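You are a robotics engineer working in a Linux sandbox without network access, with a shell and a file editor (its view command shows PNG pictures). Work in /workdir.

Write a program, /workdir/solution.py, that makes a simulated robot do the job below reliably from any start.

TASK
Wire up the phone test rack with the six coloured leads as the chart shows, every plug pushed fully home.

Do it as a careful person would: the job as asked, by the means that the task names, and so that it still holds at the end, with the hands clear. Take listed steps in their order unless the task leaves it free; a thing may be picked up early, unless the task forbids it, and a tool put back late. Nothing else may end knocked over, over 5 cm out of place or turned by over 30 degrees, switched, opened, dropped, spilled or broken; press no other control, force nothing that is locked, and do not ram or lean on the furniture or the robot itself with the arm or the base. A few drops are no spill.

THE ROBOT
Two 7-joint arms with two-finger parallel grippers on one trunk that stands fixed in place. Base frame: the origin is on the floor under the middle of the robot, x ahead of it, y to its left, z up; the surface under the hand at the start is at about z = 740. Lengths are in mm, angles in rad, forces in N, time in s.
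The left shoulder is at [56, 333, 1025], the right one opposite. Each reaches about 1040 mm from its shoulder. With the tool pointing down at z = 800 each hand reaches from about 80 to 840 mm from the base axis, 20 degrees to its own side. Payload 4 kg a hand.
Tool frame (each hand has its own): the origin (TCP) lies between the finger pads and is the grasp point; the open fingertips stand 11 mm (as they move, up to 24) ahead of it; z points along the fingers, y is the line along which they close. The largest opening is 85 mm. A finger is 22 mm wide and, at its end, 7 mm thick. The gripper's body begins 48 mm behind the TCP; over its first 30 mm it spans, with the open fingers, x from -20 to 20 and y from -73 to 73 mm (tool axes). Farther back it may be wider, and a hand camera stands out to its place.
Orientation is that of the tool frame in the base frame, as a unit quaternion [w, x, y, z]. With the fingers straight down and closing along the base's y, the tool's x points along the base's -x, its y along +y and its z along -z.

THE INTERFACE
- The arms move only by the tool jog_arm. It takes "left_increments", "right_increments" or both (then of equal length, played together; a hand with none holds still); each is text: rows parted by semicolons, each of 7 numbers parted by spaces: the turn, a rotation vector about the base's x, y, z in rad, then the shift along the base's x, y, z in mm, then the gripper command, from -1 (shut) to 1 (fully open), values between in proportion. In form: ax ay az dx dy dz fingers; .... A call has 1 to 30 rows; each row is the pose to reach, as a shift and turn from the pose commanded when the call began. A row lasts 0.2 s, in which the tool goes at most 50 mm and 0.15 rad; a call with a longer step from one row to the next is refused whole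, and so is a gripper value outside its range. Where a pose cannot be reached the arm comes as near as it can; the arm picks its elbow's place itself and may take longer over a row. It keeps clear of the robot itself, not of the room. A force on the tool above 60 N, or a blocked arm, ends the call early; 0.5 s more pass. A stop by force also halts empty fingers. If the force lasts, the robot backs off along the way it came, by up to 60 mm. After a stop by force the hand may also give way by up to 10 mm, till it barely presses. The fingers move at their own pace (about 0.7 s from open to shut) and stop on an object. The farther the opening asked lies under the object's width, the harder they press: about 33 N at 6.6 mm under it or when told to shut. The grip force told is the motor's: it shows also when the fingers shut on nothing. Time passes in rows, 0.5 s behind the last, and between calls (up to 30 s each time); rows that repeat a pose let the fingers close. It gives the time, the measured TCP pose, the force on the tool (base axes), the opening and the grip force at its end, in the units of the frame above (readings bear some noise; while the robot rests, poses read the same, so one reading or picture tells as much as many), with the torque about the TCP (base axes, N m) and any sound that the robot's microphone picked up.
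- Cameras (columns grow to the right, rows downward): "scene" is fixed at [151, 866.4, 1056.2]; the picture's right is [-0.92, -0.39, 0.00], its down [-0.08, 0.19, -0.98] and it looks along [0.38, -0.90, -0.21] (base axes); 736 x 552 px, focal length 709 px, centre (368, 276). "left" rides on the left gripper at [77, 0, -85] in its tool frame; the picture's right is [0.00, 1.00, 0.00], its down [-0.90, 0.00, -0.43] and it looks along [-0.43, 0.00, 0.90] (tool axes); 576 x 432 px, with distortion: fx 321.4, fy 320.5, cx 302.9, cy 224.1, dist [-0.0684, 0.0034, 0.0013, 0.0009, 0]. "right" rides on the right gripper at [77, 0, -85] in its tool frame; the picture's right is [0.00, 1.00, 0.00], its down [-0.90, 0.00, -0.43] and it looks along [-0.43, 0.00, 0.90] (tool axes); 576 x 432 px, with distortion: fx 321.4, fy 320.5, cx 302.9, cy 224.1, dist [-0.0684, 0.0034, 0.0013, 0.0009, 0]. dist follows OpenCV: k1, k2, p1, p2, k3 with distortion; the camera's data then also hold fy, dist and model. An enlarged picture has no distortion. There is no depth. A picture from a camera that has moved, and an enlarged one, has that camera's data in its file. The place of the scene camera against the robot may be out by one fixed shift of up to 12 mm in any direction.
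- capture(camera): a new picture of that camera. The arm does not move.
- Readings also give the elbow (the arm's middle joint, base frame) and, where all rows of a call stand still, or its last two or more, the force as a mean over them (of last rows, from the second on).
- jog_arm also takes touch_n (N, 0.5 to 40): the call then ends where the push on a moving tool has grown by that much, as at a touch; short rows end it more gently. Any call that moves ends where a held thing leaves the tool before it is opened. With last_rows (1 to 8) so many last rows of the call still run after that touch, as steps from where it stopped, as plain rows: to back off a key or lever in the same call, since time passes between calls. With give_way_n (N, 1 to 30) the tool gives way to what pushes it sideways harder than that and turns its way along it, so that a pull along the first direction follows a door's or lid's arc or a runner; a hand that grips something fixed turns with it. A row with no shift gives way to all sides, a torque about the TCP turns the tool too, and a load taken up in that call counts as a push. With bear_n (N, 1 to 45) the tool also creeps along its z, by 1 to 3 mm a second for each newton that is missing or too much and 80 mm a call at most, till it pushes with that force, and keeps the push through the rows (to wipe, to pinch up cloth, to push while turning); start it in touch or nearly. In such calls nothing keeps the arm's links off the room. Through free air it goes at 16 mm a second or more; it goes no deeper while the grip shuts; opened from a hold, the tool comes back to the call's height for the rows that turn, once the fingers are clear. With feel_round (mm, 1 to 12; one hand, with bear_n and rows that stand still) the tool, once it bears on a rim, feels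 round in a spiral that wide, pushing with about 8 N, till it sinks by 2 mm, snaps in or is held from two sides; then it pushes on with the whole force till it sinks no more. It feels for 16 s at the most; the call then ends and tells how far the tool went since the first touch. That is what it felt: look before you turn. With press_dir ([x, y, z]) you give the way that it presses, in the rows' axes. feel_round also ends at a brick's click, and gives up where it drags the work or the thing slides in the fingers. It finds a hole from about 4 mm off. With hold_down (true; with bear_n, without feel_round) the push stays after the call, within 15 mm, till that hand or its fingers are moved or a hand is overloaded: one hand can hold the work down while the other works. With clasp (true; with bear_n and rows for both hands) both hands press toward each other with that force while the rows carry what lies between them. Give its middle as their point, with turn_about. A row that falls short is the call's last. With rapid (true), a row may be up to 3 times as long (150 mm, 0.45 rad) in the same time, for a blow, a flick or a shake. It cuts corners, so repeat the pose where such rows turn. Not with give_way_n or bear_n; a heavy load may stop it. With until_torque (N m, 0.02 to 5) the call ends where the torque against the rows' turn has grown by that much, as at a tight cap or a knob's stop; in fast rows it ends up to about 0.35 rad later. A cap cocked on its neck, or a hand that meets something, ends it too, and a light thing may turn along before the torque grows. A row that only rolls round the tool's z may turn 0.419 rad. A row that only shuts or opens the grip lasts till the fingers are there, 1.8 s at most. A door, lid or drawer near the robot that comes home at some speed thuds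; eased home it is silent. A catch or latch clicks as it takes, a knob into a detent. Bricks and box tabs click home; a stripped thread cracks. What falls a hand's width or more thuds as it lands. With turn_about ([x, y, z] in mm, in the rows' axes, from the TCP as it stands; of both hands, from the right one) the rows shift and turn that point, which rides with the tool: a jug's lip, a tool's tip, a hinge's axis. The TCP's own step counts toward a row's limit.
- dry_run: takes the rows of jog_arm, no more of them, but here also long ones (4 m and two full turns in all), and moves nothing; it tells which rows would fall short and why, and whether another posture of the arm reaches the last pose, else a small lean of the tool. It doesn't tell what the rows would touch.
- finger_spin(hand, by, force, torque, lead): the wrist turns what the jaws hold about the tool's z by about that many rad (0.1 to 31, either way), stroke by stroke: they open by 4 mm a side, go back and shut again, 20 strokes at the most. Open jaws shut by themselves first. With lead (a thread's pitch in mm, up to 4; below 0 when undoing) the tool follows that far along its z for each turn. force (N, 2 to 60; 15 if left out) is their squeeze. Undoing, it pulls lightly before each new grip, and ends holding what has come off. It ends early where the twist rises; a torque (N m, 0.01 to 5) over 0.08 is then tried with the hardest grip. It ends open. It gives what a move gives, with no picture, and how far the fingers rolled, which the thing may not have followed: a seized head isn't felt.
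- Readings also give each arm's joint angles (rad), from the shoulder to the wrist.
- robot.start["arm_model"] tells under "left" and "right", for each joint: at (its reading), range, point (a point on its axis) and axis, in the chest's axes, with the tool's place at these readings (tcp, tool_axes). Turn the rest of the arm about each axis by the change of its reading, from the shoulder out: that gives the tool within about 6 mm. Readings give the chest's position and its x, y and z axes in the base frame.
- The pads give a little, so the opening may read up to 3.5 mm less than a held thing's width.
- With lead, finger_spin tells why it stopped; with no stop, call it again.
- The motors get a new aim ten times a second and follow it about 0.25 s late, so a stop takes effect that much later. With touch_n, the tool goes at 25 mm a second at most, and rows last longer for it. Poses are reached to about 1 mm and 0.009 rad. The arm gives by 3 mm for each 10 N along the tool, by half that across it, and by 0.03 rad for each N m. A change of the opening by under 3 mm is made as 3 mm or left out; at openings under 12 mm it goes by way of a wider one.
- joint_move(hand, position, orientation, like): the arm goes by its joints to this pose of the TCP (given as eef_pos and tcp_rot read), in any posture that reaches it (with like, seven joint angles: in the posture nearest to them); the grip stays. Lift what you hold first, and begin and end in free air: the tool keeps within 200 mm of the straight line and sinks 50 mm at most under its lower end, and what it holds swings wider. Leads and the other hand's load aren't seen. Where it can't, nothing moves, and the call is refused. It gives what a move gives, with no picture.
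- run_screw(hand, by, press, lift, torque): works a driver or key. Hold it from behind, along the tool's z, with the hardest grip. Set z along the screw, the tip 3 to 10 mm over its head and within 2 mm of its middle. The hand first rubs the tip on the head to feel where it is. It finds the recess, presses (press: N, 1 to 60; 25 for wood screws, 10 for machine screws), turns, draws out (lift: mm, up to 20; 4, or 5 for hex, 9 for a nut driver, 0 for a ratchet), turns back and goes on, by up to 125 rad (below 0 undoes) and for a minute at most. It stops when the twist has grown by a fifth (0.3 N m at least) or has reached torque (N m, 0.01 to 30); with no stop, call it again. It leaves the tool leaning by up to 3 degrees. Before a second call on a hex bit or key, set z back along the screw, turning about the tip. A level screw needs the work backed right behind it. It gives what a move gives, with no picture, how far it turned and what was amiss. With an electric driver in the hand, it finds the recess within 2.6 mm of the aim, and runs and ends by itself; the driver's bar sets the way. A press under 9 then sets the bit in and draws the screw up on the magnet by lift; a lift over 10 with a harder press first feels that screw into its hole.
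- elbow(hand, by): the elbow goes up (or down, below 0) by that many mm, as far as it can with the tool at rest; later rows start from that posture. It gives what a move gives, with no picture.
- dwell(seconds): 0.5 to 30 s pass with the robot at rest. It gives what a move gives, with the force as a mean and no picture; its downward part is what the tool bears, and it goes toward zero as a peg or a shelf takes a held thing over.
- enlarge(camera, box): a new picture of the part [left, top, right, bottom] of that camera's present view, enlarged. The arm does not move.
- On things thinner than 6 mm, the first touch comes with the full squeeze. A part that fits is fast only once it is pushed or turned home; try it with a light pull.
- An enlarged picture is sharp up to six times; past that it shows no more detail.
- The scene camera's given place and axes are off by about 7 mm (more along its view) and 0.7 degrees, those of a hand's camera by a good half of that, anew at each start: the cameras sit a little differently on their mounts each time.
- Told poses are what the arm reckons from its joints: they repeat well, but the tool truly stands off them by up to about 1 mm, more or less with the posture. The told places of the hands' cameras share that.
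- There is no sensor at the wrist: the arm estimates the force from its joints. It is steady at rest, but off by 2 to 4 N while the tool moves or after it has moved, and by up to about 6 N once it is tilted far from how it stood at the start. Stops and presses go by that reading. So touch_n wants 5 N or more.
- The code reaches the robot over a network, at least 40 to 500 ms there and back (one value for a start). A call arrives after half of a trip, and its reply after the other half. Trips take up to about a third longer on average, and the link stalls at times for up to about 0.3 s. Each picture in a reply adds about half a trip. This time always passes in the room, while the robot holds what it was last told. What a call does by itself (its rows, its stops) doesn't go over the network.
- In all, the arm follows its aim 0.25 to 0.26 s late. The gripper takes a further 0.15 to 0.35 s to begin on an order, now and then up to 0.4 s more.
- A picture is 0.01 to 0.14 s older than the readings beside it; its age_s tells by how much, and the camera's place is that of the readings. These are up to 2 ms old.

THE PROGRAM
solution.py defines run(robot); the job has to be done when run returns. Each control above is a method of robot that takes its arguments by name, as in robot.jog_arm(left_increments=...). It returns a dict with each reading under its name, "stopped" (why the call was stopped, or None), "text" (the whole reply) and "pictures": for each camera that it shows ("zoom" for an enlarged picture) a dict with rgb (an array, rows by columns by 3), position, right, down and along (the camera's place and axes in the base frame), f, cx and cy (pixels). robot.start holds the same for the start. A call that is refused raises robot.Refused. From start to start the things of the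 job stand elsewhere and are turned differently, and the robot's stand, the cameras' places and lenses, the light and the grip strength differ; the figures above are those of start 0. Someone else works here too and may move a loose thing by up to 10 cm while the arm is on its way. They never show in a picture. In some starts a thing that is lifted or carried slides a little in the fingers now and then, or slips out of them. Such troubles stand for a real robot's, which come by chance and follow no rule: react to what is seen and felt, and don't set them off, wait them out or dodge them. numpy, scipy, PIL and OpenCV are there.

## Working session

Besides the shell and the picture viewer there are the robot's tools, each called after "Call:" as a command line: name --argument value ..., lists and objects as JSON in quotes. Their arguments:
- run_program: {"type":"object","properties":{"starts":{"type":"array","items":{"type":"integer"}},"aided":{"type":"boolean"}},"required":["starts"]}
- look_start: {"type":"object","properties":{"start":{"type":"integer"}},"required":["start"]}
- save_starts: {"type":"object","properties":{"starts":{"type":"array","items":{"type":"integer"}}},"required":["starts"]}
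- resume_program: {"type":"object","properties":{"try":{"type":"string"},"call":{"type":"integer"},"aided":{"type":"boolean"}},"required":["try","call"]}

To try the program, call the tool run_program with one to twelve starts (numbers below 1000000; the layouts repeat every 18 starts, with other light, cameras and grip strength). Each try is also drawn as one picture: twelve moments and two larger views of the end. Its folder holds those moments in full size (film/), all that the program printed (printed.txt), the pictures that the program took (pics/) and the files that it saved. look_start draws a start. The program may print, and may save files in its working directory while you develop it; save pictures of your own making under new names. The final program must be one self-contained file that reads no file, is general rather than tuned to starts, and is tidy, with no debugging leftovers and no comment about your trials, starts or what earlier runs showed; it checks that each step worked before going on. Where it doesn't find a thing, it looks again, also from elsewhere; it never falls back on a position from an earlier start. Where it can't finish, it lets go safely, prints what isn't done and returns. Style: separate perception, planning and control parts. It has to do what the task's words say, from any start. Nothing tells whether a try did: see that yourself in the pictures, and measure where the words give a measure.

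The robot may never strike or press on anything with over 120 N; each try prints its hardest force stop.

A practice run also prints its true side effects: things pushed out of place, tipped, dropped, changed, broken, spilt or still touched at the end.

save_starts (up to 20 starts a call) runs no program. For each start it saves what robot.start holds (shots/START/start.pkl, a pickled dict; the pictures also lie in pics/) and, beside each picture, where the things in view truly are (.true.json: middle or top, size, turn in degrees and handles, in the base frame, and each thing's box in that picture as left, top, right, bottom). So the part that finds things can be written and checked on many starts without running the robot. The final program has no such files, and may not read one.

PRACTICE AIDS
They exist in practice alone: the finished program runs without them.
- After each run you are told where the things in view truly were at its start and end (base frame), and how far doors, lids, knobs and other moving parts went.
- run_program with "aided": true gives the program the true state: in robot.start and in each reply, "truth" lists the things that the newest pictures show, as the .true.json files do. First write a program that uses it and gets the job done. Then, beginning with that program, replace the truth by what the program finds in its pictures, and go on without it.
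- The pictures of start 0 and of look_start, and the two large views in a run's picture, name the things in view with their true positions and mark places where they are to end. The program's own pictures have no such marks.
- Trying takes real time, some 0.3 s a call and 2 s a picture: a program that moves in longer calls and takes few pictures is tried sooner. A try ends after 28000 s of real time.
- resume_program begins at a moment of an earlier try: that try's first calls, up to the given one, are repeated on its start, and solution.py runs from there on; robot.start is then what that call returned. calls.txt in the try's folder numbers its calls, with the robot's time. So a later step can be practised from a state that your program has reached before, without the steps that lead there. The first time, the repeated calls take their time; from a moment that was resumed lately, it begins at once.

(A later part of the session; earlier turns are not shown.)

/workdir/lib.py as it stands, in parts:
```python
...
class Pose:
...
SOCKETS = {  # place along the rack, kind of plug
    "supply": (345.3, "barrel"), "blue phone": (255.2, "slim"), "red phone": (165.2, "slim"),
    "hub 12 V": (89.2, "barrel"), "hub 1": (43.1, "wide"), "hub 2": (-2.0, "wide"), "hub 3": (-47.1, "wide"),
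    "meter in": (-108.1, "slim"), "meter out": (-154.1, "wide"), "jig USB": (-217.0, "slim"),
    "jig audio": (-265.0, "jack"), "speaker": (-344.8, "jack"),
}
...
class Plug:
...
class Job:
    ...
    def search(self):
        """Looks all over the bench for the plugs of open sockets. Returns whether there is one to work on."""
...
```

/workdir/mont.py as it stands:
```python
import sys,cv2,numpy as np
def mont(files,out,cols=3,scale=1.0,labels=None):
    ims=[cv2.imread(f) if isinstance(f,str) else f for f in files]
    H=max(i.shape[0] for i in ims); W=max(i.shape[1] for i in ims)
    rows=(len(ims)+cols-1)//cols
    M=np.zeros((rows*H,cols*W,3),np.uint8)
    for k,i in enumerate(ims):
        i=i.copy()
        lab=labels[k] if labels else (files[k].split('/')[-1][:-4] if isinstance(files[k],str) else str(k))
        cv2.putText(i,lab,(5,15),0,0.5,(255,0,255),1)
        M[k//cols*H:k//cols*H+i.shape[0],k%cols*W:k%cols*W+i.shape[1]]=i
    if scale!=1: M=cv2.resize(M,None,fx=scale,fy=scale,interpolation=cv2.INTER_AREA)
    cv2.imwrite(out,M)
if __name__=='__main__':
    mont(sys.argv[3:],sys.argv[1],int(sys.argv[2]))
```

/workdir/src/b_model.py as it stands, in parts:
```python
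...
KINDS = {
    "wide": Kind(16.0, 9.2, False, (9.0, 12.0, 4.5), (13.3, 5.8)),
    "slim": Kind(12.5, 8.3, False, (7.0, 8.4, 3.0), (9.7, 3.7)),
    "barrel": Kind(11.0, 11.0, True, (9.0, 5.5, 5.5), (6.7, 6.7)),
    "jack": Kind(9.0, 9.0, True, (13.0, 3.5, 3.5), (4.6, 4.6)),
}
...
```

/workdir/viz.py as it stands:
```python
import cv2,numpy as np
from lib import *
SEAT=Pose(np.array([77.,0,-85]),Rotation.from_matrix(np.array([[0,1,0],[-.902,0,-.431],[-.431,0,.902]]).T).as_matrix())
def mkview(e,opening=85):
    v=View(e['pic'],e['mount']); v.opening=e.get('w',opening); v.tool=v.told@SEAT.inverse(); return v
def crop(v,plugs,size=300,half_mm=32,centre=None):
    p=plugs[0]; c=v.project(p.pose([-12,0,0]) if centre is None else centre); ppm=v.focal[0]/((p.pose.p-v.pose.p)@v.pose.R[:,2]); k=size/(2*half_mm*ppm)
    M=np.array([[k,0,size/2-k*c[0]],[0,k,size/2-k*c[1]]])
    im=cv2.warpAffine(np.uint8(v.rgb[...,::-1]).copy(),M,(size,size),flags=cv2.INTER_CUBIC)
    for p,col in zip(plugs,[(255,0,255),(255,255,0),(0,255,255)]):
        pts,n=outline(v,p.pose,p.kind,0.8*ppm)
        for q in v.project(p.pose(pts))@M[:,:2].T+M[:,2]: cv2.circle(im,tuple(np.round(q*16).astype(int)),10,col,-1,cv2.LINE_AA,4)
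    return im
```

```bash
cd /workdir; cat > brief.py <<'E'
import sys,re
for d in sys.argv[1:]:
    print('==',d); line=''; last=None
    for l in open(f'runs/{d}/dbg.txt'):
        l=l.rstrip()
        if re.match(r'^(black|blue|red|white|yellow|green) ',l):
            print(line); line=re.sub(r'\s+',' ',l.replace('rpy','').replace('False','').replace('True','CROWD'))
        elif 'Approach' in l:
            m=re.search(r'lean=(\S+), turned=(\w+), offset=array\(\[(.*)\]\), direct=(\w+)',l); o=[int(float(x)) for x in m[3].split(',')][:2]
            line+=f" |{'' if m[1]=='0.3' else ' lean'+m[1]}{' T' if m[2]=='True' else ''}{' off'+str(o) if any(o) else ''}{'' if m[4]=='True' else ' INDIRECT'}"
        elif l.strip()=='None': line+=' |NOAPPROACH'
        elif l.startswith('  #'): last=l.split()[1]; line+=(f' s{last}' if 'survey' in l else '')
        elif l.startswith(' near'): line+=f' n{last}:'+l.split()[1]
        elif l.startswith(' take'): line+=' t'+l.split()[1]+'/'+re.search(r'\[(.*?)\]',l)[1].split()[2]
        elif l.startswith(' held'): line+=' h'+l.split()[1]+(' NOSOCK' if 'None' in l else '')
        elif l.startswith('  touch'): line+=' e'+l.split()[-1]
        elif l.startswith('  push'):
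            w=l.split()
            if w[1]=='3': line+=f" {'SNAP' if w[2]=='True' else 'nosnap'}@{f}({w[3]})"
            elif w[1]=='14': line+=' FEEL'
            f=w[1]
        elif l.startswith('  !') and 'snap None' not in l: line+=' !'+re.sub(r'stopped in row \d+ \(\w+ hand\):','',l[4:])[:50]
        elif l.startswith(' aside'): line+=' ASIDE'+re.sub(r'\s+',' ',l[6:])
        elif l.startswith(' seated'):
            m=re.match(r' seated (.*) (\S+) \[\s*(\S+)',l.split('rpy')[0]); line+=f' [{last} {m[1]} {m[2]} {m[3]}]' if float(m[2])<0.7 or abs(float(m[3]))>0.8 else ' .'
        elif 'calibrated' in l: line+=' '+' '.join(l.split()[:4])
        elif l.startswith(' *'): line+=re.sub(r'\s+',' ',l)
    print(line)
E
python brief.py 015_start109 015_start111 015_start112 015_start113
```

```text
== 015_start109
 left calibrated 11 0.31 s0 s1 right calibrated 12 0.12 s2 s3 s4
green speaker 1.0 [ -50.7 -304.9 -40.6] [ -0.1 -0.2 -21.2] 53.0 | n5:1.0 t8.7/-0.13 h0.77 e8.2 SNAP@21(0.9) s7
green jig audio 1.0 [ -30.1 -248.9 -40.6] [-0. -0.1 9. ] 90.0 | n8:0.98 t8.7/-0.53 h0.81 e6.3 SNAP@29(0.5) s10
yellow jig USB 1.0 [-105.1 -224.6 -40.9] [-0. -0.1 6.7] 129.3 | n11:1.0 t12.5/0.29 h0.97 e2.6 SNAP@17(0.8) s13
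yellow meter out 1.0 [-105.5 -150.3 -40.4] [ 0.2 -0.6 46.9] 164.3 | n14:0.99 t16.0/-0.01 h0.97 e3.7 SNAP@21(0.7) s16 s17
white meter in 0.92 [ -54.8 -114.2 -41. ] [ -0.2 -0.1 -12.1] 205.5 | n18:1.0 t12.5/0.39 h0.7 e2.6 SNAP@21(0.5) s20 s21
white hub 3 0.84 [-44.2 -62.9 -40.5] [-0.3 -0. -9.5] 252.3 | n22:1.0 t16.0/-0.51 h0.71 e2.9 SNAP@29(0.9) s24
red hub 2 0.97 [-60.9 11.7 -40.5] [ -0.8 -0.1 -11.1] 294.8 | n25:1.0 t16.0/0.06 h0.98 e2.3 SNAP@25(0.6) s27
blue blue phone 1.0 [-56.2 171.7 -40.9] [ 0. -0.1 -26.6] 333.0 | n28:1.0 t12.5/-0.23 h0.97 e-0.3 !None  it sank and bears again, or is held from two FEEL SNAP@21(0.4) s30
black supply 1.0 [-147. 288. -39.6] [ 0. -0.3 -30.9] 377.4 | off[0, 12] n31:0.98 t10.6/0.06 h0.73 e3.5 SNAP@21(0.2) s33
red red phone 0.98 [-49.4 65.5 -40.8] [-0. -0.1 2.8] 419.9 | n34:1.0 t12.5/0.57 h0.94 e1.7 FEEL nosnap@33(11.1) [36 red phone 0.07 -1.1] s37
blue hub 1 0.93 [-79.8 123.8 -40.4] [ -0.1 -0.1 -35.2] 481.7 | off[-4, 16] n38:1.0 t16.0/0.86 h0.95 e1.3 SNAP@17(-0.4) s40
black hub 12 V 1.0 [-184.6 229.1 -39.6] [ 0.1 -0.1 -84.4] 519.2 | lean0.0 INDIRECT n41:1.0 t10.6/-0.36 ASIDE [-171. 239.8 -39.5] rpy [0. 0. 0.] s42
black hub 12 V 1.0 [-171.6 226.9 -39.5] [ -0. -0.3 -59.4] 545.1 | lean0.0 INDIRECT n43:1.0 t10.6/0.54 ASIDE [-164. 236.1 -39.5] rpy [0. 0. 0.] s44
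black hub 12 V 1.0 [-166.9 223.9 -39.6] [ 0. -0. -55.1] 569.4 | n45:0.97 t10.6/-0.04 h0.36 e4.8 SNAP@17(1.4) . . [49 red phone 0.15 0.7] . . . [53 hub 3 0.57 -0.3] . . . . . s59 s60
red red phone 0.98 [ 1.3 146. -40.8] [ 1. 0. 25.4] 627.2 |NOAPPROACH s61
red red phone 0.74 [ 0.2 145.2 -40.8] [ 0.8 0. 25.4] 628.9 |NOAPPROACH s62
red red phone 0.74 [ 0.4 145.2 -40.8] [ 0.9 0. 25.5] 630.7 |NOAPPROACH s63
red red phone 0.77 [ 0.9 145.4 -40.8] [ 0.9 -0. 25.4] 632.4 |NOAPPROACH s64
red red phone 0.71 [ 0. 145.1 -40.8] [ 0.5 0. 25.6] 634.1 |NOAPPROACH s65
red red phone 0.66 [ -1. 144.7 -40.8] [ 0.6 -0. 25.9] 635.8 |NOAPPROACH s66
red red phone 0.9 [ 1.4 145.7 -40.8] [ 1.1 0.1 25.1] 637.5 |NOAPPROACH s67
red red phone 0.74 [ 0.7 145.5 -40.8] [ 1. 0.1 25.4] 639.1 |NOAPPROACH s68
red red phone 0.74 [ 0.2 145.5 -40.8] [ 0.7 0. 25.4] 640.8 |NOAPPROACH . . [71 red phone 0.15 0.9] . . . [75 hub 3 0.53 -0.5] . . . . . s81 s82 s83 s84 s85 s86 s87 s88 s89 s90
== 015_start111
 left calibrated 11 0.14 s0 s1 right calibrated 11 0.2 s2 s3 s4
green speaker 0.98 [ -95.6 -295. -40.6] [-0. -0.1 9.6] 48.8 | lean0.0 INDIRECT n5:1.0 t8.7/0.6 ASIDE [ -80. -304.2 -40.5] rpy [0. 0. 0.] s6
green jig audio 1.0 [-104.7 -243.7 -40.5] [-0. -0.1 9.5] 67.5 | lean0.0 INDIRECT n7:1.0 t8.7/0.3 ASIDE [ -80. -253. -40.5] rpy [0. 0. 0.] s8
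yellow jig USB 1.0 [ -98.8 -161.9 -40.8] [-0. -0.1 7.7] 86.9 | lean0.22 n9:0.99 t12.4/0.4 h0.94 e2.8 SNAP@21(0.9) s11
green speaker 0.96 [ -80.6 -302.6 -40.5] [-0.1 -0.3 3.5] 120.6 | lean0.22 n12:1.0 t8.7/0.18 h0.79 e6.7 SNAP@29(3.0) s14
green jig audio 0.95 [ -77.3 -245. -40.5] [-0. -0.2 29.1] 157.2 | lean0.22 n15:1.0 t8.7/-0.32 h0.82 NOSOCK e8.2 SNAP@17(0.6) s17 s18
white hub 3 0.87 [-24.3 -42.1 -40.5] [ 0.1 -0.1 1.6] 200.1 | n19:1.0 t16.1/-0.36 h0.57 e0.9 SNAP@17(0.3) s21
red hub 2 1.0 [-49.9 52.5 -40.4] [ -0. -0.2 -10.3] 235.4 | n22:1.0 t16.1/0.22 h0.95 e3.1 SNAP@17(0.3) s24
blue hub 1 1.0 [-98.2 152.1 -40.4] [ 0. -0.2 16.7] 267.6 | n25:0.99 t16.1/0.02 h0.94 e2.3 SNAP@21(0.1) s27
black supply 1.0 [-36.4 284. -39.6] [-0. -0.3 -2.9] 302.3 | n28:0.98 t10.8/1.11 h0.71 e4.1 SNAP@17(0.6) s30 s31
yellow meter out 1.0 [-103.5 -107.1 -40.4] [ 0.1 -0.2 30. ] 339.3 | lean0.22 off[0, -12] n32:0.95 t16.1/-0. h0.98 e5.2 SNAP@17(0.6) s34
white meter in 0.92 [-21.9 -93.8 -40.9] [-0.2 -0.1 2.4] 373.6 | n35:1.0 t12.4/0.15 h0.54 e1.6 SNAP@21(0.3) s37
red red phone 1.0 [-37.1 105.7 -40.9] [ 0. -0. 12.4] 407.8 | n38:1.0 t12.4/0.02 h0.97 e2.0 SNAP@17(0.2) s40
black hub 12 V 1.0 [-38.4 229.1 -39.6] [ -0.1 -0.2 -17. ] 439.9 | n41:0.98 t10.8/-0.19 h0.29 e2.8 SNAP@21(0.5) s43
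blue blue phone 0.95 [-104.1 205. -40.8] [ 0.2 0. 48.9] 474.9 | off[16, 4] n44:0.87 t12.4/0.12 h0.88 e1.3 !None  it sank and bears again, or is held from two FEEL SNAP@21(-0.1) . . . . . . [52 hub 3 0.54 -1.] . . . . . s58 s59 s60 s61 s62 s63 s64 s65 s66 s67
== 015_start112
 left calibrated 11 0.17 s0 s1 right calibrated 11 0.12 s2 s3 s4
green speaker 0.95 [ -83. -332.8 -40.5] [-0.1 -0.3 28. ] 62.7 | n5:1.0 !None  the arm was blocked (upper arm on something  !None  the arm was blocked (upper arm on something  t8.8/0.12 h0.75 e7.8 SNAP@29(2.8) s7
yellow meter out 0.99 [ -21.8 -186.6 -40.4] [ 0.1 -0.2 7. ] 110.8 | n8:0.99 t16.1/0.43 h0.95 e3.1 SNAP@21(0.5) s10
yellow jig USB 0.98 [ -15. -239.2 -40.8] [-0.1 -0. -1.5] 151.9 | n11:0.99 t12.5/0.54 h0.94 e2.4 SNAP@17(0.0) s13
green jig audio 0.87 [-105.1 -276.1 -40.5] [-0. -0.2 38.5] 191.0 | n14:1.0 t8.8/-0.08 h0.81 NOSOCK e8.2 SNAP@17(-0.3) s16 s17
white hub 3 0.85 [-24.3 -63.8 -40.6] [-0. 0. 9.5] 243.4 | n18:1.0 t16.1/0.13 h0.58 e3.7 SNAP@17(0.1) s20
black hub 12 V 1.0 [-36.6 261.5 -39.6] [-0. -0.2 3.9] 285.2 | n21:0.97 t10.9/-0.5 h0.35 e2.3 SNAP@25(0.3) s23
blue blue phone 0.94 [-81.3 221.6 -40.9] [ 0.1 -0.1 -11.2] 329.8 | off[8, -4] n24:1.0 t12.5/0.22 h0.95 e2.1 SNAP@17(0.3) s26
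black supply 1.0 [-67.5 327.5 -39.7] [ 0.2 0.5 51.9] 370.5 | n27:0.74 t10.9/-0.1 h0.81 e5.6 SNAP@25(2.7) s29 s30 s31
white meter in 0.98 [ -14.8 -115.1 -41. ] [-0.1 -0.1 3.8] 427.2 |NOAPPROACH s32
red hub 2 0.99 [-53.4 12.3 -40.4] [ 0.1 -0.1 21.2] 434.1 | n33:0.98 t16.1/-0.29 h0.97 e3.3 SNAP@17(0.1) s35
white meter in 0.93 [ -15. -114.8 -41. ] [-0.2 -0. 4.2] 477.2 |NOAPPROACH s36
red red phone 1.0 [-73.9 54.4 -40.9] [ 0. -0.2 24. ] 483.7 | n37:0.99 t12.5/0.32 h0.97 e2.0 !None  it sank and bears again, or is held from two FEEL SNAP@25(0.3) s39
blue hub 1 0.9 [-90.3 165.3 -40.4] [ -0.1 -0.2 -31.8] 535.0 | off[12, 16] n40:0.82 t16.1/-0.39 h0.98 e4.7 SNAP@12(-1.0) s42
white meter in 0.95 [ -14.7 -115. -40.9] [-0.3 0. 4.1] 578.5 |NOAPPROACH s43
white meter in 0.97 [ -14.7 -115.1 -40.9] [-0.3 -0. 4.1] 580.7 |NOAPPROACH s44
white meter in 0.97 [ -14.5 -114.6 -41. ] [ 0.1 -0.1 3.2] 582.9 |NOAPPROACH s45
white meter in 0.99 [ -14.5 -114.8 -41. ] [-0.3 -0. 4. ] 585.1 |NOAPPROACH s46
white meter in 0.97 [ -14.6 -114.9 -40.9] [-0.3 -0. 3.8] 587.3 |NOAPPROACH s47
white meter in 0.95 [ -14.9 -115. -41. ] [-0.3 -0. 3.8] 589.4 |NOAPPROACH s48
white meter in 0.96 [ -14.8 -114.9 -40.9] [-0.2 -0. 4.1] 591.6 |NOAPPROACH s49
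white meter in 0.96 [ -14.9 -115. -40.9] [-0.2 -0. 4. ] 593.7 |NOAPPROACH . . . . [54 hub 1 1.0 -1.] . [56 hub 3 0.53 -1.8] [57 meter in 0.39 -10.9] [58 meter out 0.77 -1.] [59 jig USB 0.94 -0.9] . . s62 s63 s64 s65 s66 s67 s68 s69 s70 s71
== 015_start113
 left calibrated 11 0.29 s0 s1 right calibrated 12 0.12 s2 s3 s4
green speaker 1.0 [-129.2 -330.9 -40.6] [ -0. -0.1 -10.2] 56.2 | n5:1.0 t8.9/0.28 h0.77 e4.5 SNAP@25(1.2) s7
green jig audio 1.0 [-110.8 -258.1 -40.6] [-0.1 -0.1 44.1] 94.3 | n8:1.0 !None  the arm was blocked (upper arm on something  !None  the arm was blocked (upper arm on something  !None  the arm was blocked (upper arm on something  t0.0/10.98 s9
yellow jig USB 1.0 [ -53.1 -192.4 -40.9] [ 0. -0.1 -22.1] 116.4 | n10:1.0 t12.4/0.1 h0.97 e2.3 SNAP@17(0.4) s12
yellow meter out 1.0 [ -30.8 -141.2 -40.3] [ 0. -0.7 1.3] 152.1 | n13:1.0 t15.9/-0.3 h0.98 e3.3 SNAP@21(0.6) s15
white meter in 0.89 [-65.3 -89.2 -41. ] [-0.1 -0.1 -9.5] 189.2 | n16:1.0 t12.4/0.1 h0.67 e-1.2 SNAP@17(0.2) s18
white hub 3 0.85 [-54.7 -35.1 -40.5] [-0.1 -0.1 7. ] 223.4 | n19:1.0 t15.9/-0.3 h0.68 e2.9 SNAP@21(0.6) s21
green jig audio 1.0 [-110.9 -258. -40.6] [-0.1 -0.2 44.6] 259.9 | n22:1.0 !None  the arm was blocked (upper arm on something  !None  the arm was blocked (upper arm on something  !None  the arm was blocked (upper arm on something  t0.0/14.18 !None  the arm was blocked (upper arm on something  s23
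red hub 2 0.83 [-51.5 7. -40.5] [ -0.9 -0.1 -28.6] 284.7 | n24:1.0 t15.9/0.22 h0.97 e2.6 SNAP@21(0.3) s26
black supply 1.0 [-118.6 282.1 -39.6] [ 0. -0.2 29.9] 323.1 | n27:0.98 t10.8/0.42 h0.7 e4.0 SNAP@21(-0.2) s29
green jig audio 1.0 [-111. -258. -40.6] [-0.1 -0.1 44.4] 361.8 | !None  the arm was blocked; the commanded pose is n n30:1.0 !None  the arm was blocked (upper arm on something  !None  the arm was blocked (upper arm on something  !None  the arm was blocked (upper arm on something  t0.0/10.68 s31
blue blue phone 1.0 [-60.1 168.8 -40.8] [ 0. -0.1 25.5] 386.9 | n32:1.0 t12.4/0.13 h0.94 e2.0 SNAP@21(-0.0) s34
red red phone 1.0 [-26.1 52.3 -40.8] [ -0.1 -0.1 -31.8] 425.1 | n35:1.0 t12.4/0.23 h0.97 e1.6 FEEL SNAP@21(0.2) s37 s38
blue hub 1 1.0 [-27.9 204.8 -40.4] [ 1.5 0.6 40.6] 486.0 |NOAPPROACH s39
black hub 12 V 1.0 [-77.9 221.6 -39.6] [ -0. -0.3 -31.9] 488.4 | off[4, -12] n40:0.87 t10.8/0.52 h0.31 e5.3 SNAP@17(0.8) s42
blue hub 1 1.0 [-27.6 205.5 -40.4] [ 1.6 0.4 41.4] 526.1 |NOAPPROACH s43
green jig audio 1.0 [-110.6 -258.2 -40.6] [-0.1 -0.2 44.4] 530.0 | !None  the arm was blocked (upper arm on something  n44:1.0 !None  the arm was blocked (upper arm on something  !None  the arm was blocked (upper arm on something  !None  the arm was blocked (upper arm on something  t0.0/11.18 !None  the arm was blocked; the commanded pose is n s45
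blue hub 1 1.0 [-27.5 205.5 -40.4] [ 1.3 0.5 41.3] 554.8 |NOAPPROACH s46
green jig audio 0.99 [-110.6 -258.1 -40.5] [-0.1 -0.3 44.2] 560.1 | n47:1.0 !None  the arm was blocked; the commanded pose is n !None  the arm was blocked (upper arm on something  !None  the arm was blocked (upper arm on something  t0.0/15.98 !None  the arm was blocked; the commanded pose is n s48
blue hub 1 1.0 [-27.7 205.5 -40.4] [ 1.3 0.3 41.3] 583.3 |NOAPPROACH s49
green jig audio 1.0 [-110.9 -258. -40.6] [-0.1 -0.2 44.3] 587.3 | n50:1.0 !None  the arm was blocked (upper arm on something  t0.0/5.88 !None  the arm was blocked (upper arm on something  s51
blue hub 1 1.0 [-27.7 205.5 -40.4] [ 1.7 0.5 41.4] 611.2 |NOAPPROACH s52
green jig audio 1.0 [-109.6 -252. -40.6] [-0.1 -0.2 54.8] 615.3 | n53:1.0 t0.0/92.38 s54
blue hub 1 1.0 [-27.4 205.5 -40.4] [ 1.5 0.4 41.4] 633.9 |NOAPPROACH s55
green jig audio 1.0 [-110.1 -252. -40.6] [-0.1 -0.1 55.2] 637.9 | n56:1.0 t0.0/93.38 s57
blue hub 1 1.0 [-27.4 205.5 -40.4] [ 1.3 0.6 41.2] 656.7 |NOAPPROACH s58
green jig audio 1.0 [-110. -251.9 -40.6] [-0.1 -0.2 54.9] 660.7 | n59:1.0 t0.0/90.58 s60
blue hub 1 1.0 [-27.4 205.4 -40.4] [ 1.2 0.4 41.5] 679.3 |NOAPPROACH s61
green jig audio 1.0 [-109.9 -252.2 -40.6] [-0.1 -0.3 54.8] 683.7 | n62:1.0 t0.0/91.18 s63
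blue hub 1 1.0 [-27.5 205.5 -40.4] [ 1.7 0.4 41.5] 702.5 |NOAPPROACH s64
blue hub 1 1.0 [-27.4 205.4 -40.4] [ 1.8 0.5 41.4] 704.2 |NOAPPROACH . . . . [69 hub 1 0.0 0.] . [71 hub 3 0.66 -0.2] . . . [75 jig audio 0.0 0.] [76 speaker 1.0 1.]
```

```bash
cd /workdir && for d in 015_start112 015_start113 015_start109; do echo $d; grep -n "calibrated\|^green\|take\|blocked" runs/$d/dbg.txt | cut -c1-260 | head -22; done; sed -n '/^red red phone 0.98/,/seated red/p' runs/015_start109/dbg.txt | head -30 | cut -c1-200
```

```text
015_start112
1:left calibrated 11 0.17 [574.72 -62.87 784.6 ] [-0.69  4.95  3.32]
4:right calibrated 11 0.12 [574.97 -63.32 784.27] [-4.35  2.7   3.09]
8:green speaker 0.95 False [ -83.  -332.8  -40.5] rpy [-0.1 -0.3 28. ] 62.7
12:  ! None stopped in row 3 (right hand): the arm was blocked (upper arm on something outside); the commanded pose is now the measured one
13:  ! None stopped in row 3 (right hand): the arm was blocked (upper arm on something outside); the commanded pose is now the measured one
14: take 8.8 [ 0.19 -0.01  0.12] [-1.  -0.4  1.2] [-1.02  0.98 -1.03  2.14  1.42  0.57  2.68] [-341.87 -565.68  480.63]
31: take 16.1 [ 0.02 -0.26  0.43] [-0.5 -1.3  1.5] [-0.34  0.85 -0.75  2.04  1.46  0.54  1.78] [-221.97 -376.58  522.83]
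46: take 12.5 [ 0.21 -0.24  0.54] [-0.9  0.7  0.3] [-0.45  0.86 -0.78  2.03  1.48  0.58  1.72] [-232.87 -410.68  517.63]
56:green jig audio 0.87 False [-105.1 -276.1  -40.5] rpy [-0.  -0.2 38.5] 191.0
60: take 8.8 [ 0.04  0.14 -0.08] [1.7 0.5 1.6] [-0.97  1.04 -1.14  2.21  1.49  0.66  2.68] [-320.87 -569.68  459.73]
75: take 16.1 [-0.03 -0.69  0.13] [-2.2  1.3 -0.2] [-0.09  0.92 -0.83  1.92  1.41  0.7   1.68] [-184.07 -302.58  497.63]
89: take 10.9 [-0.75 -0.74 -0.5 ] [ 0.5 -0.3  2.2] [ 0.35  0.69 -0.01  2.05  0.83  0.18  1.91] [-262.72  305.67  565.5 ]
105: take 12.5 [-0.42  0.63  0.22] [-0.9 -0.1  0.8] [0.43 0.65 0.02 2.16 0.91 0.06 2.  ] [-281.72  291.07  575.3 ]
119: take 10.9 [ 0.02  0.58 -0.1 ] [ 0.4 -2.4  2.5] [ 0.36  0.7  -0.03  1.99  0.73  0.47  1.17] [-257.62  301.87  560.4 ]
140: take 16.1 [ 0.25  0.21 -0.29] [-0.4 -0.3  1.7] [ 0.71  0.93 -0.29  1.44  0.74  0.83  1.38] [-254.72  177.77  491.7 ]
157: take 12.5 [0.55 0.46 0.32] [-0.2 -0.8  1. ] [ 0.68  0.87 -0.28  1.6   0.77  0.76  1.28] [-261.82  196.87  513.5 ]
175: take 16.1 [-0.01 -0.3  -0.39] [ 0.2 -0.6  1.1] [ 0.27  0.69 -0.29  2.11  1.2   0.17  2.07] [-255.72  327.77  565.6 ]
015_start113
1:left calibrated 11 0.29 [ 623.52 -113.    784.08] [ 0.67 -4.21  1.94]
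4:right calibrated 12 0.12 [ 622.65 -111.7   785.21] [-1.46  2.15  1.41]
8:green speaker 1.0 False [-129.2 -330.9  -40.6] rpy [ -0.   -0.1 -10.2] 56.2
12: take 8.9 [ 0.13 -0.61  0.28] [ 0.6 -1.3  1.5] [ 2.05 -1.05  1.97  2.25  1.73  0.87  1.75] [-381.65 -533.3   452.69]
24:green jig audio 1.0 False [-110.8 -258.1  -40.6] rpy [-0.1 -0.1 44.1] 94.3
28:  ! None stopped in row 3 (right hand): the arm was blocked (upper arm on something outside); the commanded pose is now the measured one
29:  ! None stopped in row 3 (right hand): the arm was blocked (upper arm on something outside); the commanded pose is now the measured one
30:  ! None stopped in row 8 (right hand): the arm was blocked (upper arm on something outside); the commanded pose is now the measured one
31: take 0.0 [ 4.41 -2.07 10.98] [1.5 1.1 1.4] [ 2.02 -1.3   1.7   2.07  1.46  1.05  3.  ] [-374.85 -576.4   358.89]
37: take 12.4 [0.11 0.12 0.1 ] [-0.1 -0.6  1.1] [ 2.61 -1.01  2.11  2.    1.54  0.94  1.36] [-249.55 -384.3   467.69]
51: take 15.9 [-0.29 -0.16 -0.3 ] [ 1.  -0.1  0.8] [ 2.62 -1.05  2.07  1.96  1.56  0.87  1.76] [-240.65 -387.1   451.69]
66: take 12.4 [ 0.07 -0.02  0.1 ] [ 0.7 -1.   1.8] [ 2.84 -0.97  2.18  1.99  1.52  0.87  1.39] [-228.65 -305.3   480.79]
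80: take 15.9 [ 0.03 -0.41 -0.3 ] [ 0.4 -0.2  1.3] [ 2.85 -1.05  2.09  1.94  1.55  0.89  1.65] [-211.65 -306.2   454.89]
91:green jig audio 1.0 False [-110.9 -258.   -40.6] rpy [-0.1 -0.2 44.6] 259.9
95:  ! None stopped in row 3 (right hand): the arm was blocked (upper arm on something outside); the commanded pose is now the measured one
96:  ! None stopped in row 3 (right hand): the arm was blocked (upper arm on something outside); the commanded pose is now the measured one
97:  ! None stopped in row 8 (right hand): the arm was blocked (upper arm on something outside); the commanded pose is now the measured one
98: take 0.0 [ 3.41  1.52 14.18] [0.3 1.4 0.7] [ 2.02 -1.31  1.68  2.07  1.46  1.07  2.99] [-373.75 -577.2   353.79]
99:  ! None stopped in row 2 (right hand): the arm was blocked (upper arm on something outside); the commanded pose is now the measured one
105: take 15.9 [0.71 0.5  0.22] [ 0.7 -0.3  2.1] [ 0.48  0.99 -0.48  1.39  0.8   0.66  2.33] [-250.62  285.1   473.92]
120: take 10.8 [ 0.18 -0.08  0.42] [-0.4 -0.6  0. ] [ 0.47  0.71 -0.12  1.98  0.87  0.45  1.27] [-316.42  323.9   559.82]
131:green jig audio 1.0 False [-111.  -258.   -40.6] rpy [-0.1 -0.1 44.4] 361.8
015_start109
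1:left calibrated 11 0.31 [623.93 -63.44 785.24] [ 0.79  1.73 -4.48]
4:right calibrated 12 0.12 [622.52 -62.   785.32] [-1.83 -1.71 -5.48]
8:green speaker 1.0 False [ -50.7 -304.9  -40.6] rpy [ -0.1  -0.2 -21.2] 53.0
12: take 8.7 [ 0.19  0.29 -0.13] [ 1.4 -2.3  1.2] [-0.23  0.74 -0.33  1.99  1.17  0.35  1.68] [-289.52 -337.1   552.68]
23:green jig audio 1.0 False [ -30.1 -248.9  -40.6] rpy [-0.  -0.1  9. ] 90.0
27: take 8.7 [ 0.4   0.31 -0.53] [ 1.3 -1.6  0.3] [-0.39  0.82 -0.57  1.93  1.12  0.38  2.29] [-283.52 -387.9   530.88]
44: take 12.5 [-0.59 -0.6   0.29] [ 1.3 -1.6  0.4] [-0.12  0.66 -0.27  2.18  1.48  0.14  1.75] [-307.52 -305.    572.48]
58: take 16.0 [-0.27 -0.48 -0.01] [ 0.8 -1.2  0.7] [-0.56  0.98 -1.    2.06  1.38  0.58  2.64] [-273.62 -457.3   479.68]
74: take 12.5 [-0.46  0.61  0.39] [ 1.8 -0.4  2.1] [ 0.    0.85 -0.62  1.88  1.26  0.65  1.44] [-249.42 -272.9   520.68]
90: take 16.0 [-0.5  -0.65 -0.51] [0.4 0.  1.6] [ 0.11  0.88 -0.62  1.78  1.19  0.69  1.5 ] [-240.62 -240.1   509.88]
107: take 16.0 [-0.4  -0.63  0.06] [-0.1 -0.8  3. ] [ 0.57  0.9  -0.29  1.51  0.71  0.6   2.04] [-284.93  219.44  501.86]
123: take 12.5 [-0.32  0.13 -0.23] [-0.5 -1.4  3. ] [ 0.17  0.78 -0.33  1.87  0.78  0.29  2.5 ] [-273.83  348.34  540.76]
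140: take 10.6 [0.08 0.7  0.06] [-0.4 -1.5  2.5] [ 0.08  0.62 -0.09  2.26  1.16 -0.07  2.37] [-318.93  379.34  580.56]
155: take 12.5 [ 0.07 -0.56  0.57] [-0.3 -1.1  1.7] [ 0.08  1.42 -1.45  1.54  1.71  1.49  1.46] [-148.83  371.44  307.66]
175: take 16.0 [0.72 0.86 0.86] [ 0.5 -1.1  3.9] [-0.23  1.31 -1.36  1.84  1.63  1.14  2.1 ] [-172.03  495.44  353.96]
189: take 10.6 [-0.55 -0.34 -0.36] [-0.1 -0.6  1.6] [-0.37  1.5  -1.62  1.96  1.49  1.59  3.02] [-176.83  554.44  275.66]
196: take 10.6 [-0.81 -0.41  0.54] [-0.1 -0.5  1.7] [-0.35  1.44 -1.55  1.93  1.45  1.52  2.62] [-177.63  548.24  302.66]
203: take 10.6 [-0.23  0.2  -0.04] [-0.3 -0.1  3.5] [-0.57  1.51 -1.62  2.18  1.68  1.34  2.48] [-215.93  629.34  269.66]
red red phone 0.98 False [-49.4  65.5 -40.8] rpy [-0.  -0.1  2.8] 419.9
  Approach(lean=0.3, turned=False, offset=array([0., 0., 0.]), direct=True)
  # 34 near
 near 1.0 [ 0.1 -0.1  0.1] rpy [-0.1  0.2  0. ]
 take 12.5 [ 0.07 -0.56  0.57] [-0.3 -1.1  1.7] [ 0.08  1.42 -1.45  1.54  1.71  1.49  1.46] [-148.83  371.44  307.66]
  # 35 held
 held 0.94 [ 0.5 -0.1  0.1] rpy [-0.3  0.7  0.2] 12.5 socket [0.   0.27 0.13]
  before [-10.1  -0.    0.6] rpy [-0.1  0.1 -0.2]
  touch [-5.3 -0.1  0.3] rpy [0.2 0.4 0.3] 1.7
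  push 12 False -4.9 [-4.93  0.09  0.34] [ 0.07  0.47 -0.42] [-13.5   2.2   4.4]
  push 14 False -2.3 [-2.35 -1.02  8.02] [-2.32  0.02  0.71] [-10.1  13.7   6.8]
  push 17 False -2.2 [-2.23 -0.25  0.01] [ 0.05  0.71 -0.3 ] [-16.8  12.9   6.5]
  push 21 False -2.1 [-2.14 -0.24  0.07] [-0.18  0.24 -0.34] [-21.5  11.8   7.6]
  push 25 False -0.8 [-0.84 -0.38  0.97] [-0.1   0.24 -0.1 ] [-24.7  10.3   8.1]
  push 29 False 2.5 [ 2.5  -0.38  2.58] [-0.1   0.13 -0.1 ] [-25.2   8.5   9.5]
  push 33 False 11.2 [11.19 -0.08  3.41] [-0.1 -0.1 -0.1] [-24.7   7.6  13.1]
  push 3 False 11.1 [11.13 -0.15  3.7 ] [-2.11 -0.68  0.86] [-4.1 12.  10.6]
  # 36 seated
 seated red phone 0.07 [-1.1 -2.7  0. ] rpy [ 0.3 -0.  -1.6]
red red phone 0.98 False [  1.3 146.  -40.8] rpy [ 1.   0.  25.4] 627.2
  None
  # 61 survey
red red phone 0.74 False [  0.2 145.2 -40.8] rpy [ 0.8  0.  25.4] 628.9
  None
  # 62 survey
red red phone 0.74 False [  0.4 145.2 -40.8] rpy [ 0.9  0.  25.5] 630.7
  None
  # 63 survey
red red phone 0.77 False [  0.9 145.4 -40.8] rpy [ 0.9 -0.  25.4] 632.4
  None
```

View /workdir/runs/015_start113/film.png

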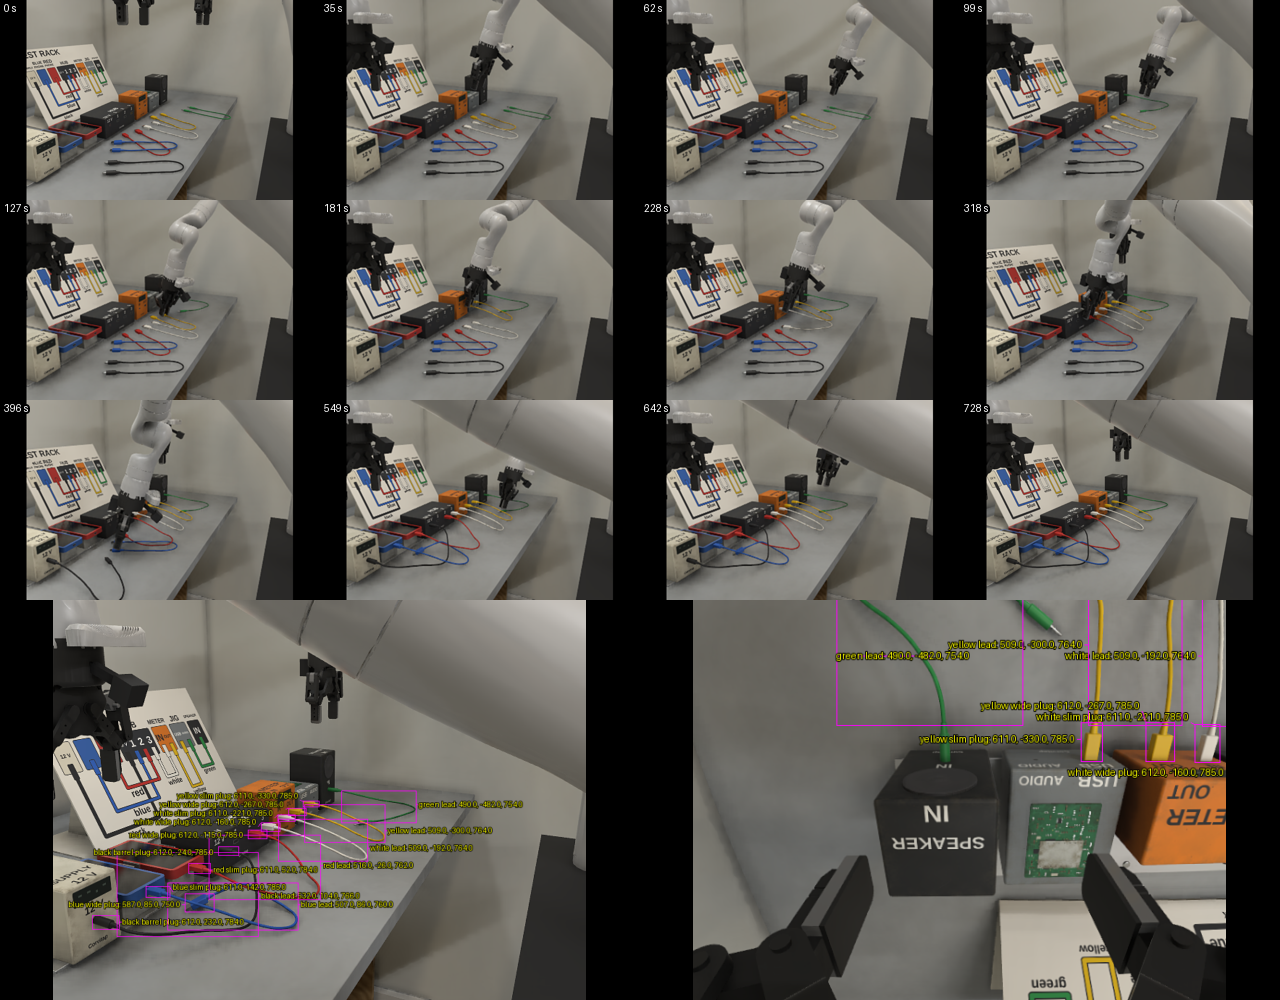

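```bash
cd /workdir && cat > pushes.py <<'E'
import sys,re,glob
rows=[]
for d in sorted(sum([glob.glob('runs/'+a+'*') for a in sys.argv[1:]],[])):
    cur=None
    for l in open(d+'/dbg.txt'):
        if re.match(r'^(black|blue|red|white|yellow|green) ',l): name=re.match(r'\w+ (.*?) [01]\.\d',l)[1]; cur=None
        elif l.startswith(' held'): sock=re.sub(r'\s+',' ',l.split('socket')[1]).replace('[ ','[').replace('[0. ','[')
        elif l.startswith('  touch'): cur=[name,d[5:].replace('_start',':'),sock,'t'+re.search(r'\[\s*(\S+)',l)[1]]; rows.append(cur)
        elif l.startswith('  push') and cur:
            w=l.split(); v=re.search(r'\[(.*?)\]',l)[1].split(); cur.append(f"{w[1]}{'*' if w[2]=='True' else ''}:{w[3]}"+(f"({float(v[1]):.1f},{float(v[2]):.1f})" if w[1] in('3','14','12') else ''))
from lib import SOCKETS
for r in sorted(rows,key=lambda r:(SOCKETS[r[0]][1],r[0])): print(*r)
E
python pushes.py 015
```

```text
hub 12 V 015:108  [0.27 0.02]  t-5.1 12:-4.0(0.1,-0.0) 17*:0.1 3*:0.2(-0.1,-0.4)
hub 12 V 015:109  [0.17 0.29]  t-4.2 12:-3.1(0.2,-0.3) 17*:1.2 3*:1.4(0.2,-0.0)
hub 12 V 015:110  [0.07 0.26]  t-3.9 12*:-0.5(-0.3,-0.4) 3*:-0.3(-0.3,-0.5)
hub 12 V 015:111  [-0.04 0.23]  t-6.2 12:-4.9(0.3,0.2) 17:-3.9 21*:0.4 3*:0.5(0.2,-0.6)
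hub 12 V 015:112  [-0.21 -0.06]  t-6.7 12:-5.5(-0.2,0.0) 17:-4.4 21:-3.7 25*:0.3 3*:0.3(-0.0,-1.0)
hub 12 V 015:113  [-0.05 0.28]  t-3.7 12:-1.2(-0.1,-0.3) 17*:0.8 3*:0.8(-0.4,-0.7)
supply 015:108  [-0.18 -0.03]  t-4.4 12:-3.4(-0.1,0.0) 17*:0.5 3*:0.5(-0.1,-0.3)
supply 015:109  [0.05 0.03]  t-5.5 12:-4.8(0.3,-1.2) 17:-3.6 21*:0.1 3*:0.2(0.3,-1.0)
supply 015:110  [-0.33 0.31]  t-4.5 12*:0.0(0.3,0.2) 3*:0.2(0.3,0.2)
supply 015:111  [0.04 0.15]  t-4.9 12:-4.1(0.0,-0.5) 17*:0.6 3*:0.6(0.2,-0.9)
supply 015:112  [-0.28 -0.01]  t-3.4 12:-2.6(0.4,-0.4) 17:-1.8 21:-0.7 25*:2.6 3*:2.7(0.1,-1.0)
supply 015:113  [-0.3 -0.07]  t-5. 12:-4.4(0.1,-0.1) 17:-2.3 21*:-0.1 3*:-0.2(0.1,-0.7)
jig audio 015:108  [0.13 0.06]  t-9.5 12:-5.4(0.1,-0.4) 17:-4.2 21:-3.8 25*:0.2 3*:0.2(0.0,-0.5)
jig audio 015:109  [-0.32 -0.08]  t-6.7 12:-6.5(0.3,-0.3) 17:-5.7 21:-4.9 25:-4.6 29*:0.4 3*:0.5(0.1,0.7)
jig audio 015:110  [-0.21 0.15]  t-7. 12:-5.6(-0.1,0.1) 17:-4.6 21:-1.8 25*:0.3 3*:0.3(-0.1,-0.6)
jig audio 015:111  None  t-4.8 12:-3.8(-0.0,0.2) 17*:0.7 3*:0.6(0.0,-0.4)
jig audio 015:112  None  t-4.8 12:-4.4(-0.1,-0.0) 17*:-0.4 3*:-0.3(-0.1,-0.1)
speaker 015:108  [-0.1 -0.18]  t-5.4 12:-4.7(0.2,-0.4) 17:-4.3 21:-3.9 25*:0.9 3*:0.9(0.4,0.1)
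speaker 015:109  [-0.16 -0.17]  t-4.8 12:-4.2(-0.3,-0.5) 17:-1.8 21*:0.9 3*:0.9(-0.2,-0.6)
speaker 015:110  [-0.53 -0.19]  t-6.4 12:-5.0(-0.2,-0.7) 17:-4.3 21*:0.3 3*:0.3(0.1,-0.6)
speaker 015:111  [-0.62 -0.44]  t-6.3 12:-5.8(0.5,-0.9) 17:-5.6 21:-4.1 25:-3.3 29*:3.1 3*:3.0(0.6,-0.4)
speaker 015:112  [-0.43 -0.08]  t-5.2 12:-4.9(0.4,-0.4) 17:-4.4 21:-3.6 25:-2.9 29*:2.7 3*:2.8(0.4,-0.7)
speaker 015:113  [-0.49 0.35]  t-8.5 12:-4.8(0.1,-0.2) 17:-3.9 21:-2.7 25*:1.1 3*:1.2(0.1,-0.8)
blue phone 015:108  [0.16 0.19]  t-4.4 12*:-1.2(0.1,0.0) 3*:-1.2(-0.0,0.0)
blue phone 015:109  [0.13 0.04]  t-7.3 12:-4.8(-0.0,0.0) 14:-3.9(0.6,1.9) 17:-1.6 21*:0.4 3*:0.4(0.3,0.7)
blue phone 015:110  [0.07 0.07]  t-4.5 12*:-1.4(-0.1,0.1) 3*:-1.0(-0.1,0.1)
blue phone 015:111  [0.17 0.05]  t-5.7 12:-5.3(-0.4,0.1) 14:-3.5(0.8,2.2) 17:-3.5 21*:0.2 3*:-0.1(0.1,0.2)
blue phone 015:112  [-0.11 -0.1 ]  t-4.9 12:-3.8(0.2,0.1) 17*:-0.9 3*:0.3(0.0,0.2)
blue phone 015:113  [-0.15 0.24]  t-5. 12:-4.5(-0.6,0.2) 17:-1.9 21*:0.0 3*:-0.0(-0.3,0.1)
jig USB 015:108  [-0.02 0.06]  t-4.3 12:-1.4(0.5,0.2) 17*:0.3 3*:0.2(0.6,0.1)
jig USB 015:109  [-0.16 -0.18]  t-4.4 12:-2.9(-0.1,0.1) 17*:-0.2 3*:0.8(0.1,0.1)
jig USB 015:110  [-0.11 -0.05]  t-3.7 12*:-0.1(0.2,-0.6) 3*:-0.0(0.2,-0.5)
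jig USB 015:111  [-0. 0.46]  t-4.2 12:-2.9(0.2,-0.5) 17:-0.7 21*:0.9 3*:0.9(0.0,-0.6)
jig USB 015:112  [-0.25 -0.26]  t-4.6 12:-3.7(0.2,0.5) 17*:0.1 3*:0.0(0.5,0.5)
jig USB 015:113  [0.01 0.18]  t-4.7 12:-3.4(-0.3,0.2) 17*:0.2 3*:0.4(0.1,0.2)
meter in 015:108  [0.14 -0.2 ]  t-5.4 12:-4.9(0.7,0.5) 14:-3.6(-0.1,1.2) 17:-3.7 21:-3.7 25*:0.1 3*:0.0(-0.1,0.5)
meter in 015:109  [-0.41 -0.11]  t-4.4 12:-3.8(0.5,-0.1) 17:-2.5 21*:0.6 3*:0.5(0.3,0.2)
meter in 015:110  [-0.01 -0.13]  t-4. 12:-0.8(-0.1,0.3) 17*:0.7 3*:0.7(-0.2,0.1)
meter in 015:111  [-0.12 0.3 ]  t-5.4 12:-4.1(0.6,-0.1) 17:-1.7 21*:0.3 3*:0.3(0.3,-0.1)
meter in 015:113  [-0.03 -0.26]  t-8.2 12:-3.9(0.3,0.4) 17*:0.2 3*:0.2(0.2,0.3)
red phone 015:108  [0.08 0.15]  t-4.6 12:-3.8(-0.2,0.4) 17*:-0.2 3*:-0.1(0.1,0.5)
red phone 015:109  [0.27 0.13]  t-5.3 12:-4.9(0.1,0.3) 14:-2.3(-1.0,8.0) 17:-2.2 21:-2.1 25:-0.8 29:2.5 33:11.2 3:11.1(-0.1,3.7)
red phone 015:110  [0.26 0.36]  t-3.7 12:-1.3(-0.2,-0.5) 17*:0.8 3*:0.8(0.0,-0.5)
red phone 015:111  [0.03 0.12]  t-5. 12:-3.9(-0.1,-0.1) 17*:0.1 3*:0.2(0.1,-0.2)
red phone 015:112  [-0.26 0. ]  t-5. 12:-4.8(-0.3,-0.3) 14:-3.4(1.0,2.9) 17:-3.2 21:-3.0 25*:0.8 3*:0.3(-0.2,-0.7)
red phone 015:113  [-0.14 0.22]  t-5.4 12:-4.9(-0.9,-0.1) 14:-4.3(0.1,-0.3) 17:-2.9 21*:0.0 3*:0.2(-0.5,0.4)
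hub 1 015:108  [0.44 0.08]  t-5.2 12:-2.2(-0.2,0.5) 17*:-0.1 3*:-0.1(-0.4,0.3)
hub 1 015:109  [0.23 0.3 ]  t-7.7 12:-5.1(0.2,0.1) 17*:-0.6 3*:-0.4(0.3,-0.0)
hub 1 015:110  [0.26 0.79]  t-6.2 12:-5.9(-0.2,-0.3) 17:-2.7 21*:0.6 3*:0.5(-0.1,-0.6)
hub 1 015:111  [0.1 0.1]  t-6.7 12:-6.5(-0.1,0.3) 17:-4.7 21*:-1.1 3*:0.1(-0.1,0.3)
hub 1 015:112  [-0.01 -0.24]  t-4.3 12*:-1.0(0.2,0.2) 3*:-1.0(0.1,0.2)
hub 2 015:108  [0.45 -0.24]  t-6.3 12:-5.6(-0.3,0.8) 17:-2.3 21*:-0.5 3*:-0.5(-0.1,0.7)
hub 2 015:109  [0.32 0.06]  t-6.7 12:-6.5(0.1,0.1) 17:-4.7 21:-1.6 25*:0.6 3*:0.6(-0.2,0.1)
hub 2 015:110  [0.73 0.34]  t-4.5 12:-2.7(-0.5,-0.2) 17*:0.5 3*:0.6(-0.5,-0.4)
hub 2 015:111  [0.09 0.15]  t-5.9 12:-3.7(0.2,0.2) 17*:-0.4 3*:0.3(-0.0,-0.1)
hub 2 015:112  [0.15 -0.02]  t-5.7 12:-4.8(0.1,-0.1) 17*:-0.5 3*:0.1(-0.1,-0.2)
hub 2 015:113  [0.2 0.15]  t-6.4 12:-6.2(-0.5,0.5) 17:-4.5 21*:0.3 3*:0.3(-0.5,0.1)
hub 3 015:108  [0.25 -0.4 ]  t-9.6 12:-5.9(-0.1,0.8) 17*:-0.7 3*:-0.4(0.5,0.5)
hub 3 015:109  [-0.17 -0.13]  t-6.1 12:-5.0(0.2,0.3) 17:-4.6 21:-3.3 25:-3.2 29*:0.8 3*:0.9(0.2,-0.0)
hub 3 015:110  [0.06 0.44]  t-6.8 12:-5.5(0.0,-0.2) 17:-4.1 21:-3.9 25*:0.5 3*:0.5(-0.3,-0.4)
hub 3 015:111  [-0.11 0. ]  t-8.1 12:-4.5(0.5,0.5) 17*:-0.6 3*:0.3(0.7,0.3)
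hub 3 015:112  [-0.17 -0.11]  t-5.3 12:-4.3(0.7,0.1) 17*:0.0 3*:0.1(0.4,0.3)
hub 3 015:113  [-0.08 0.18]  t-6.1 12:-4.3(0.3,-0.0) 17:-2.2 21*:0.6 3*:0.6(0.2,-0.1)
meter out 015:108  [0.23 -0.35]  t-4.5 12*:-0.7(0.4,0.2) 3*:-0.6(0.4,0.2)
meter out 015:109  [-0.18 0.02]  t-5.3 12:-4.1(0.1,0.3) 17:-1.7 21*:0.8 3*:0.7(0.3,0.0)
meter out 015:110  [0.03 -0.12]  t-4.9 12*:-1.7(-0.1,0.2) 3*:-1.6(-0.1,0.2)
meter out 015:111  [-0.18 -0. ]  t-3.8 12:-0.8(0.3,-0.1) 17*:0.6 3*:0.6(0.3,-0.1)
meter out 015:112  [-0.19 0.1 ]  t-5.9 12:-5.1(0.3,-0.1) 17:-4.1 21*:0.6 3*:0.5(0.0,-0.1)
meter out 015:113  [-0.03 0.13]  t-5.7 12:-5.6(0.2,-0.1) 17:-4.1 21*:0.2 3*:0.6(-0.1,-0.2)
```

```bash
cd /workdir && cat > pick.py <<'E'
import pickle,sys
from viz import *
from mont import mont
ims=[];labs=[]
for a in sys.argv[1:]:
    d,idx=a.split(':'); log=pickle.load(open(f'runs/{d}/log.pkl','rb'))
    for i in map(int,idx.split(',')):
        e=log[i]; v=mkview(e)
        if e.get('plug'):
            c,k,p,R,m=e['plug']; ims.append(crop(v,[Plug(c,KINDS[k],Pose(p,R))],400,34)); labs.append(f"{d[-3:]} {i} {e['kind']} {m:.2f}")
        else: ims.append(cv2.resize(np.uint8(v.rgb[...,::-1]),(533,400),interpolation=cv2.INTER_AREA)); labs.append(f"{d[-3:]} {i} {e['kind']}")
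mont(ims,'v/a.png',3 if max(i.shape[1] for i in ims)>400 else 4,1,labs)
E
python pick.py 015_start109:53,46 015_start111:52,42,16 015_start112:56,57,22,15 015_start113:71,41,76
```

```text
(no output)
```

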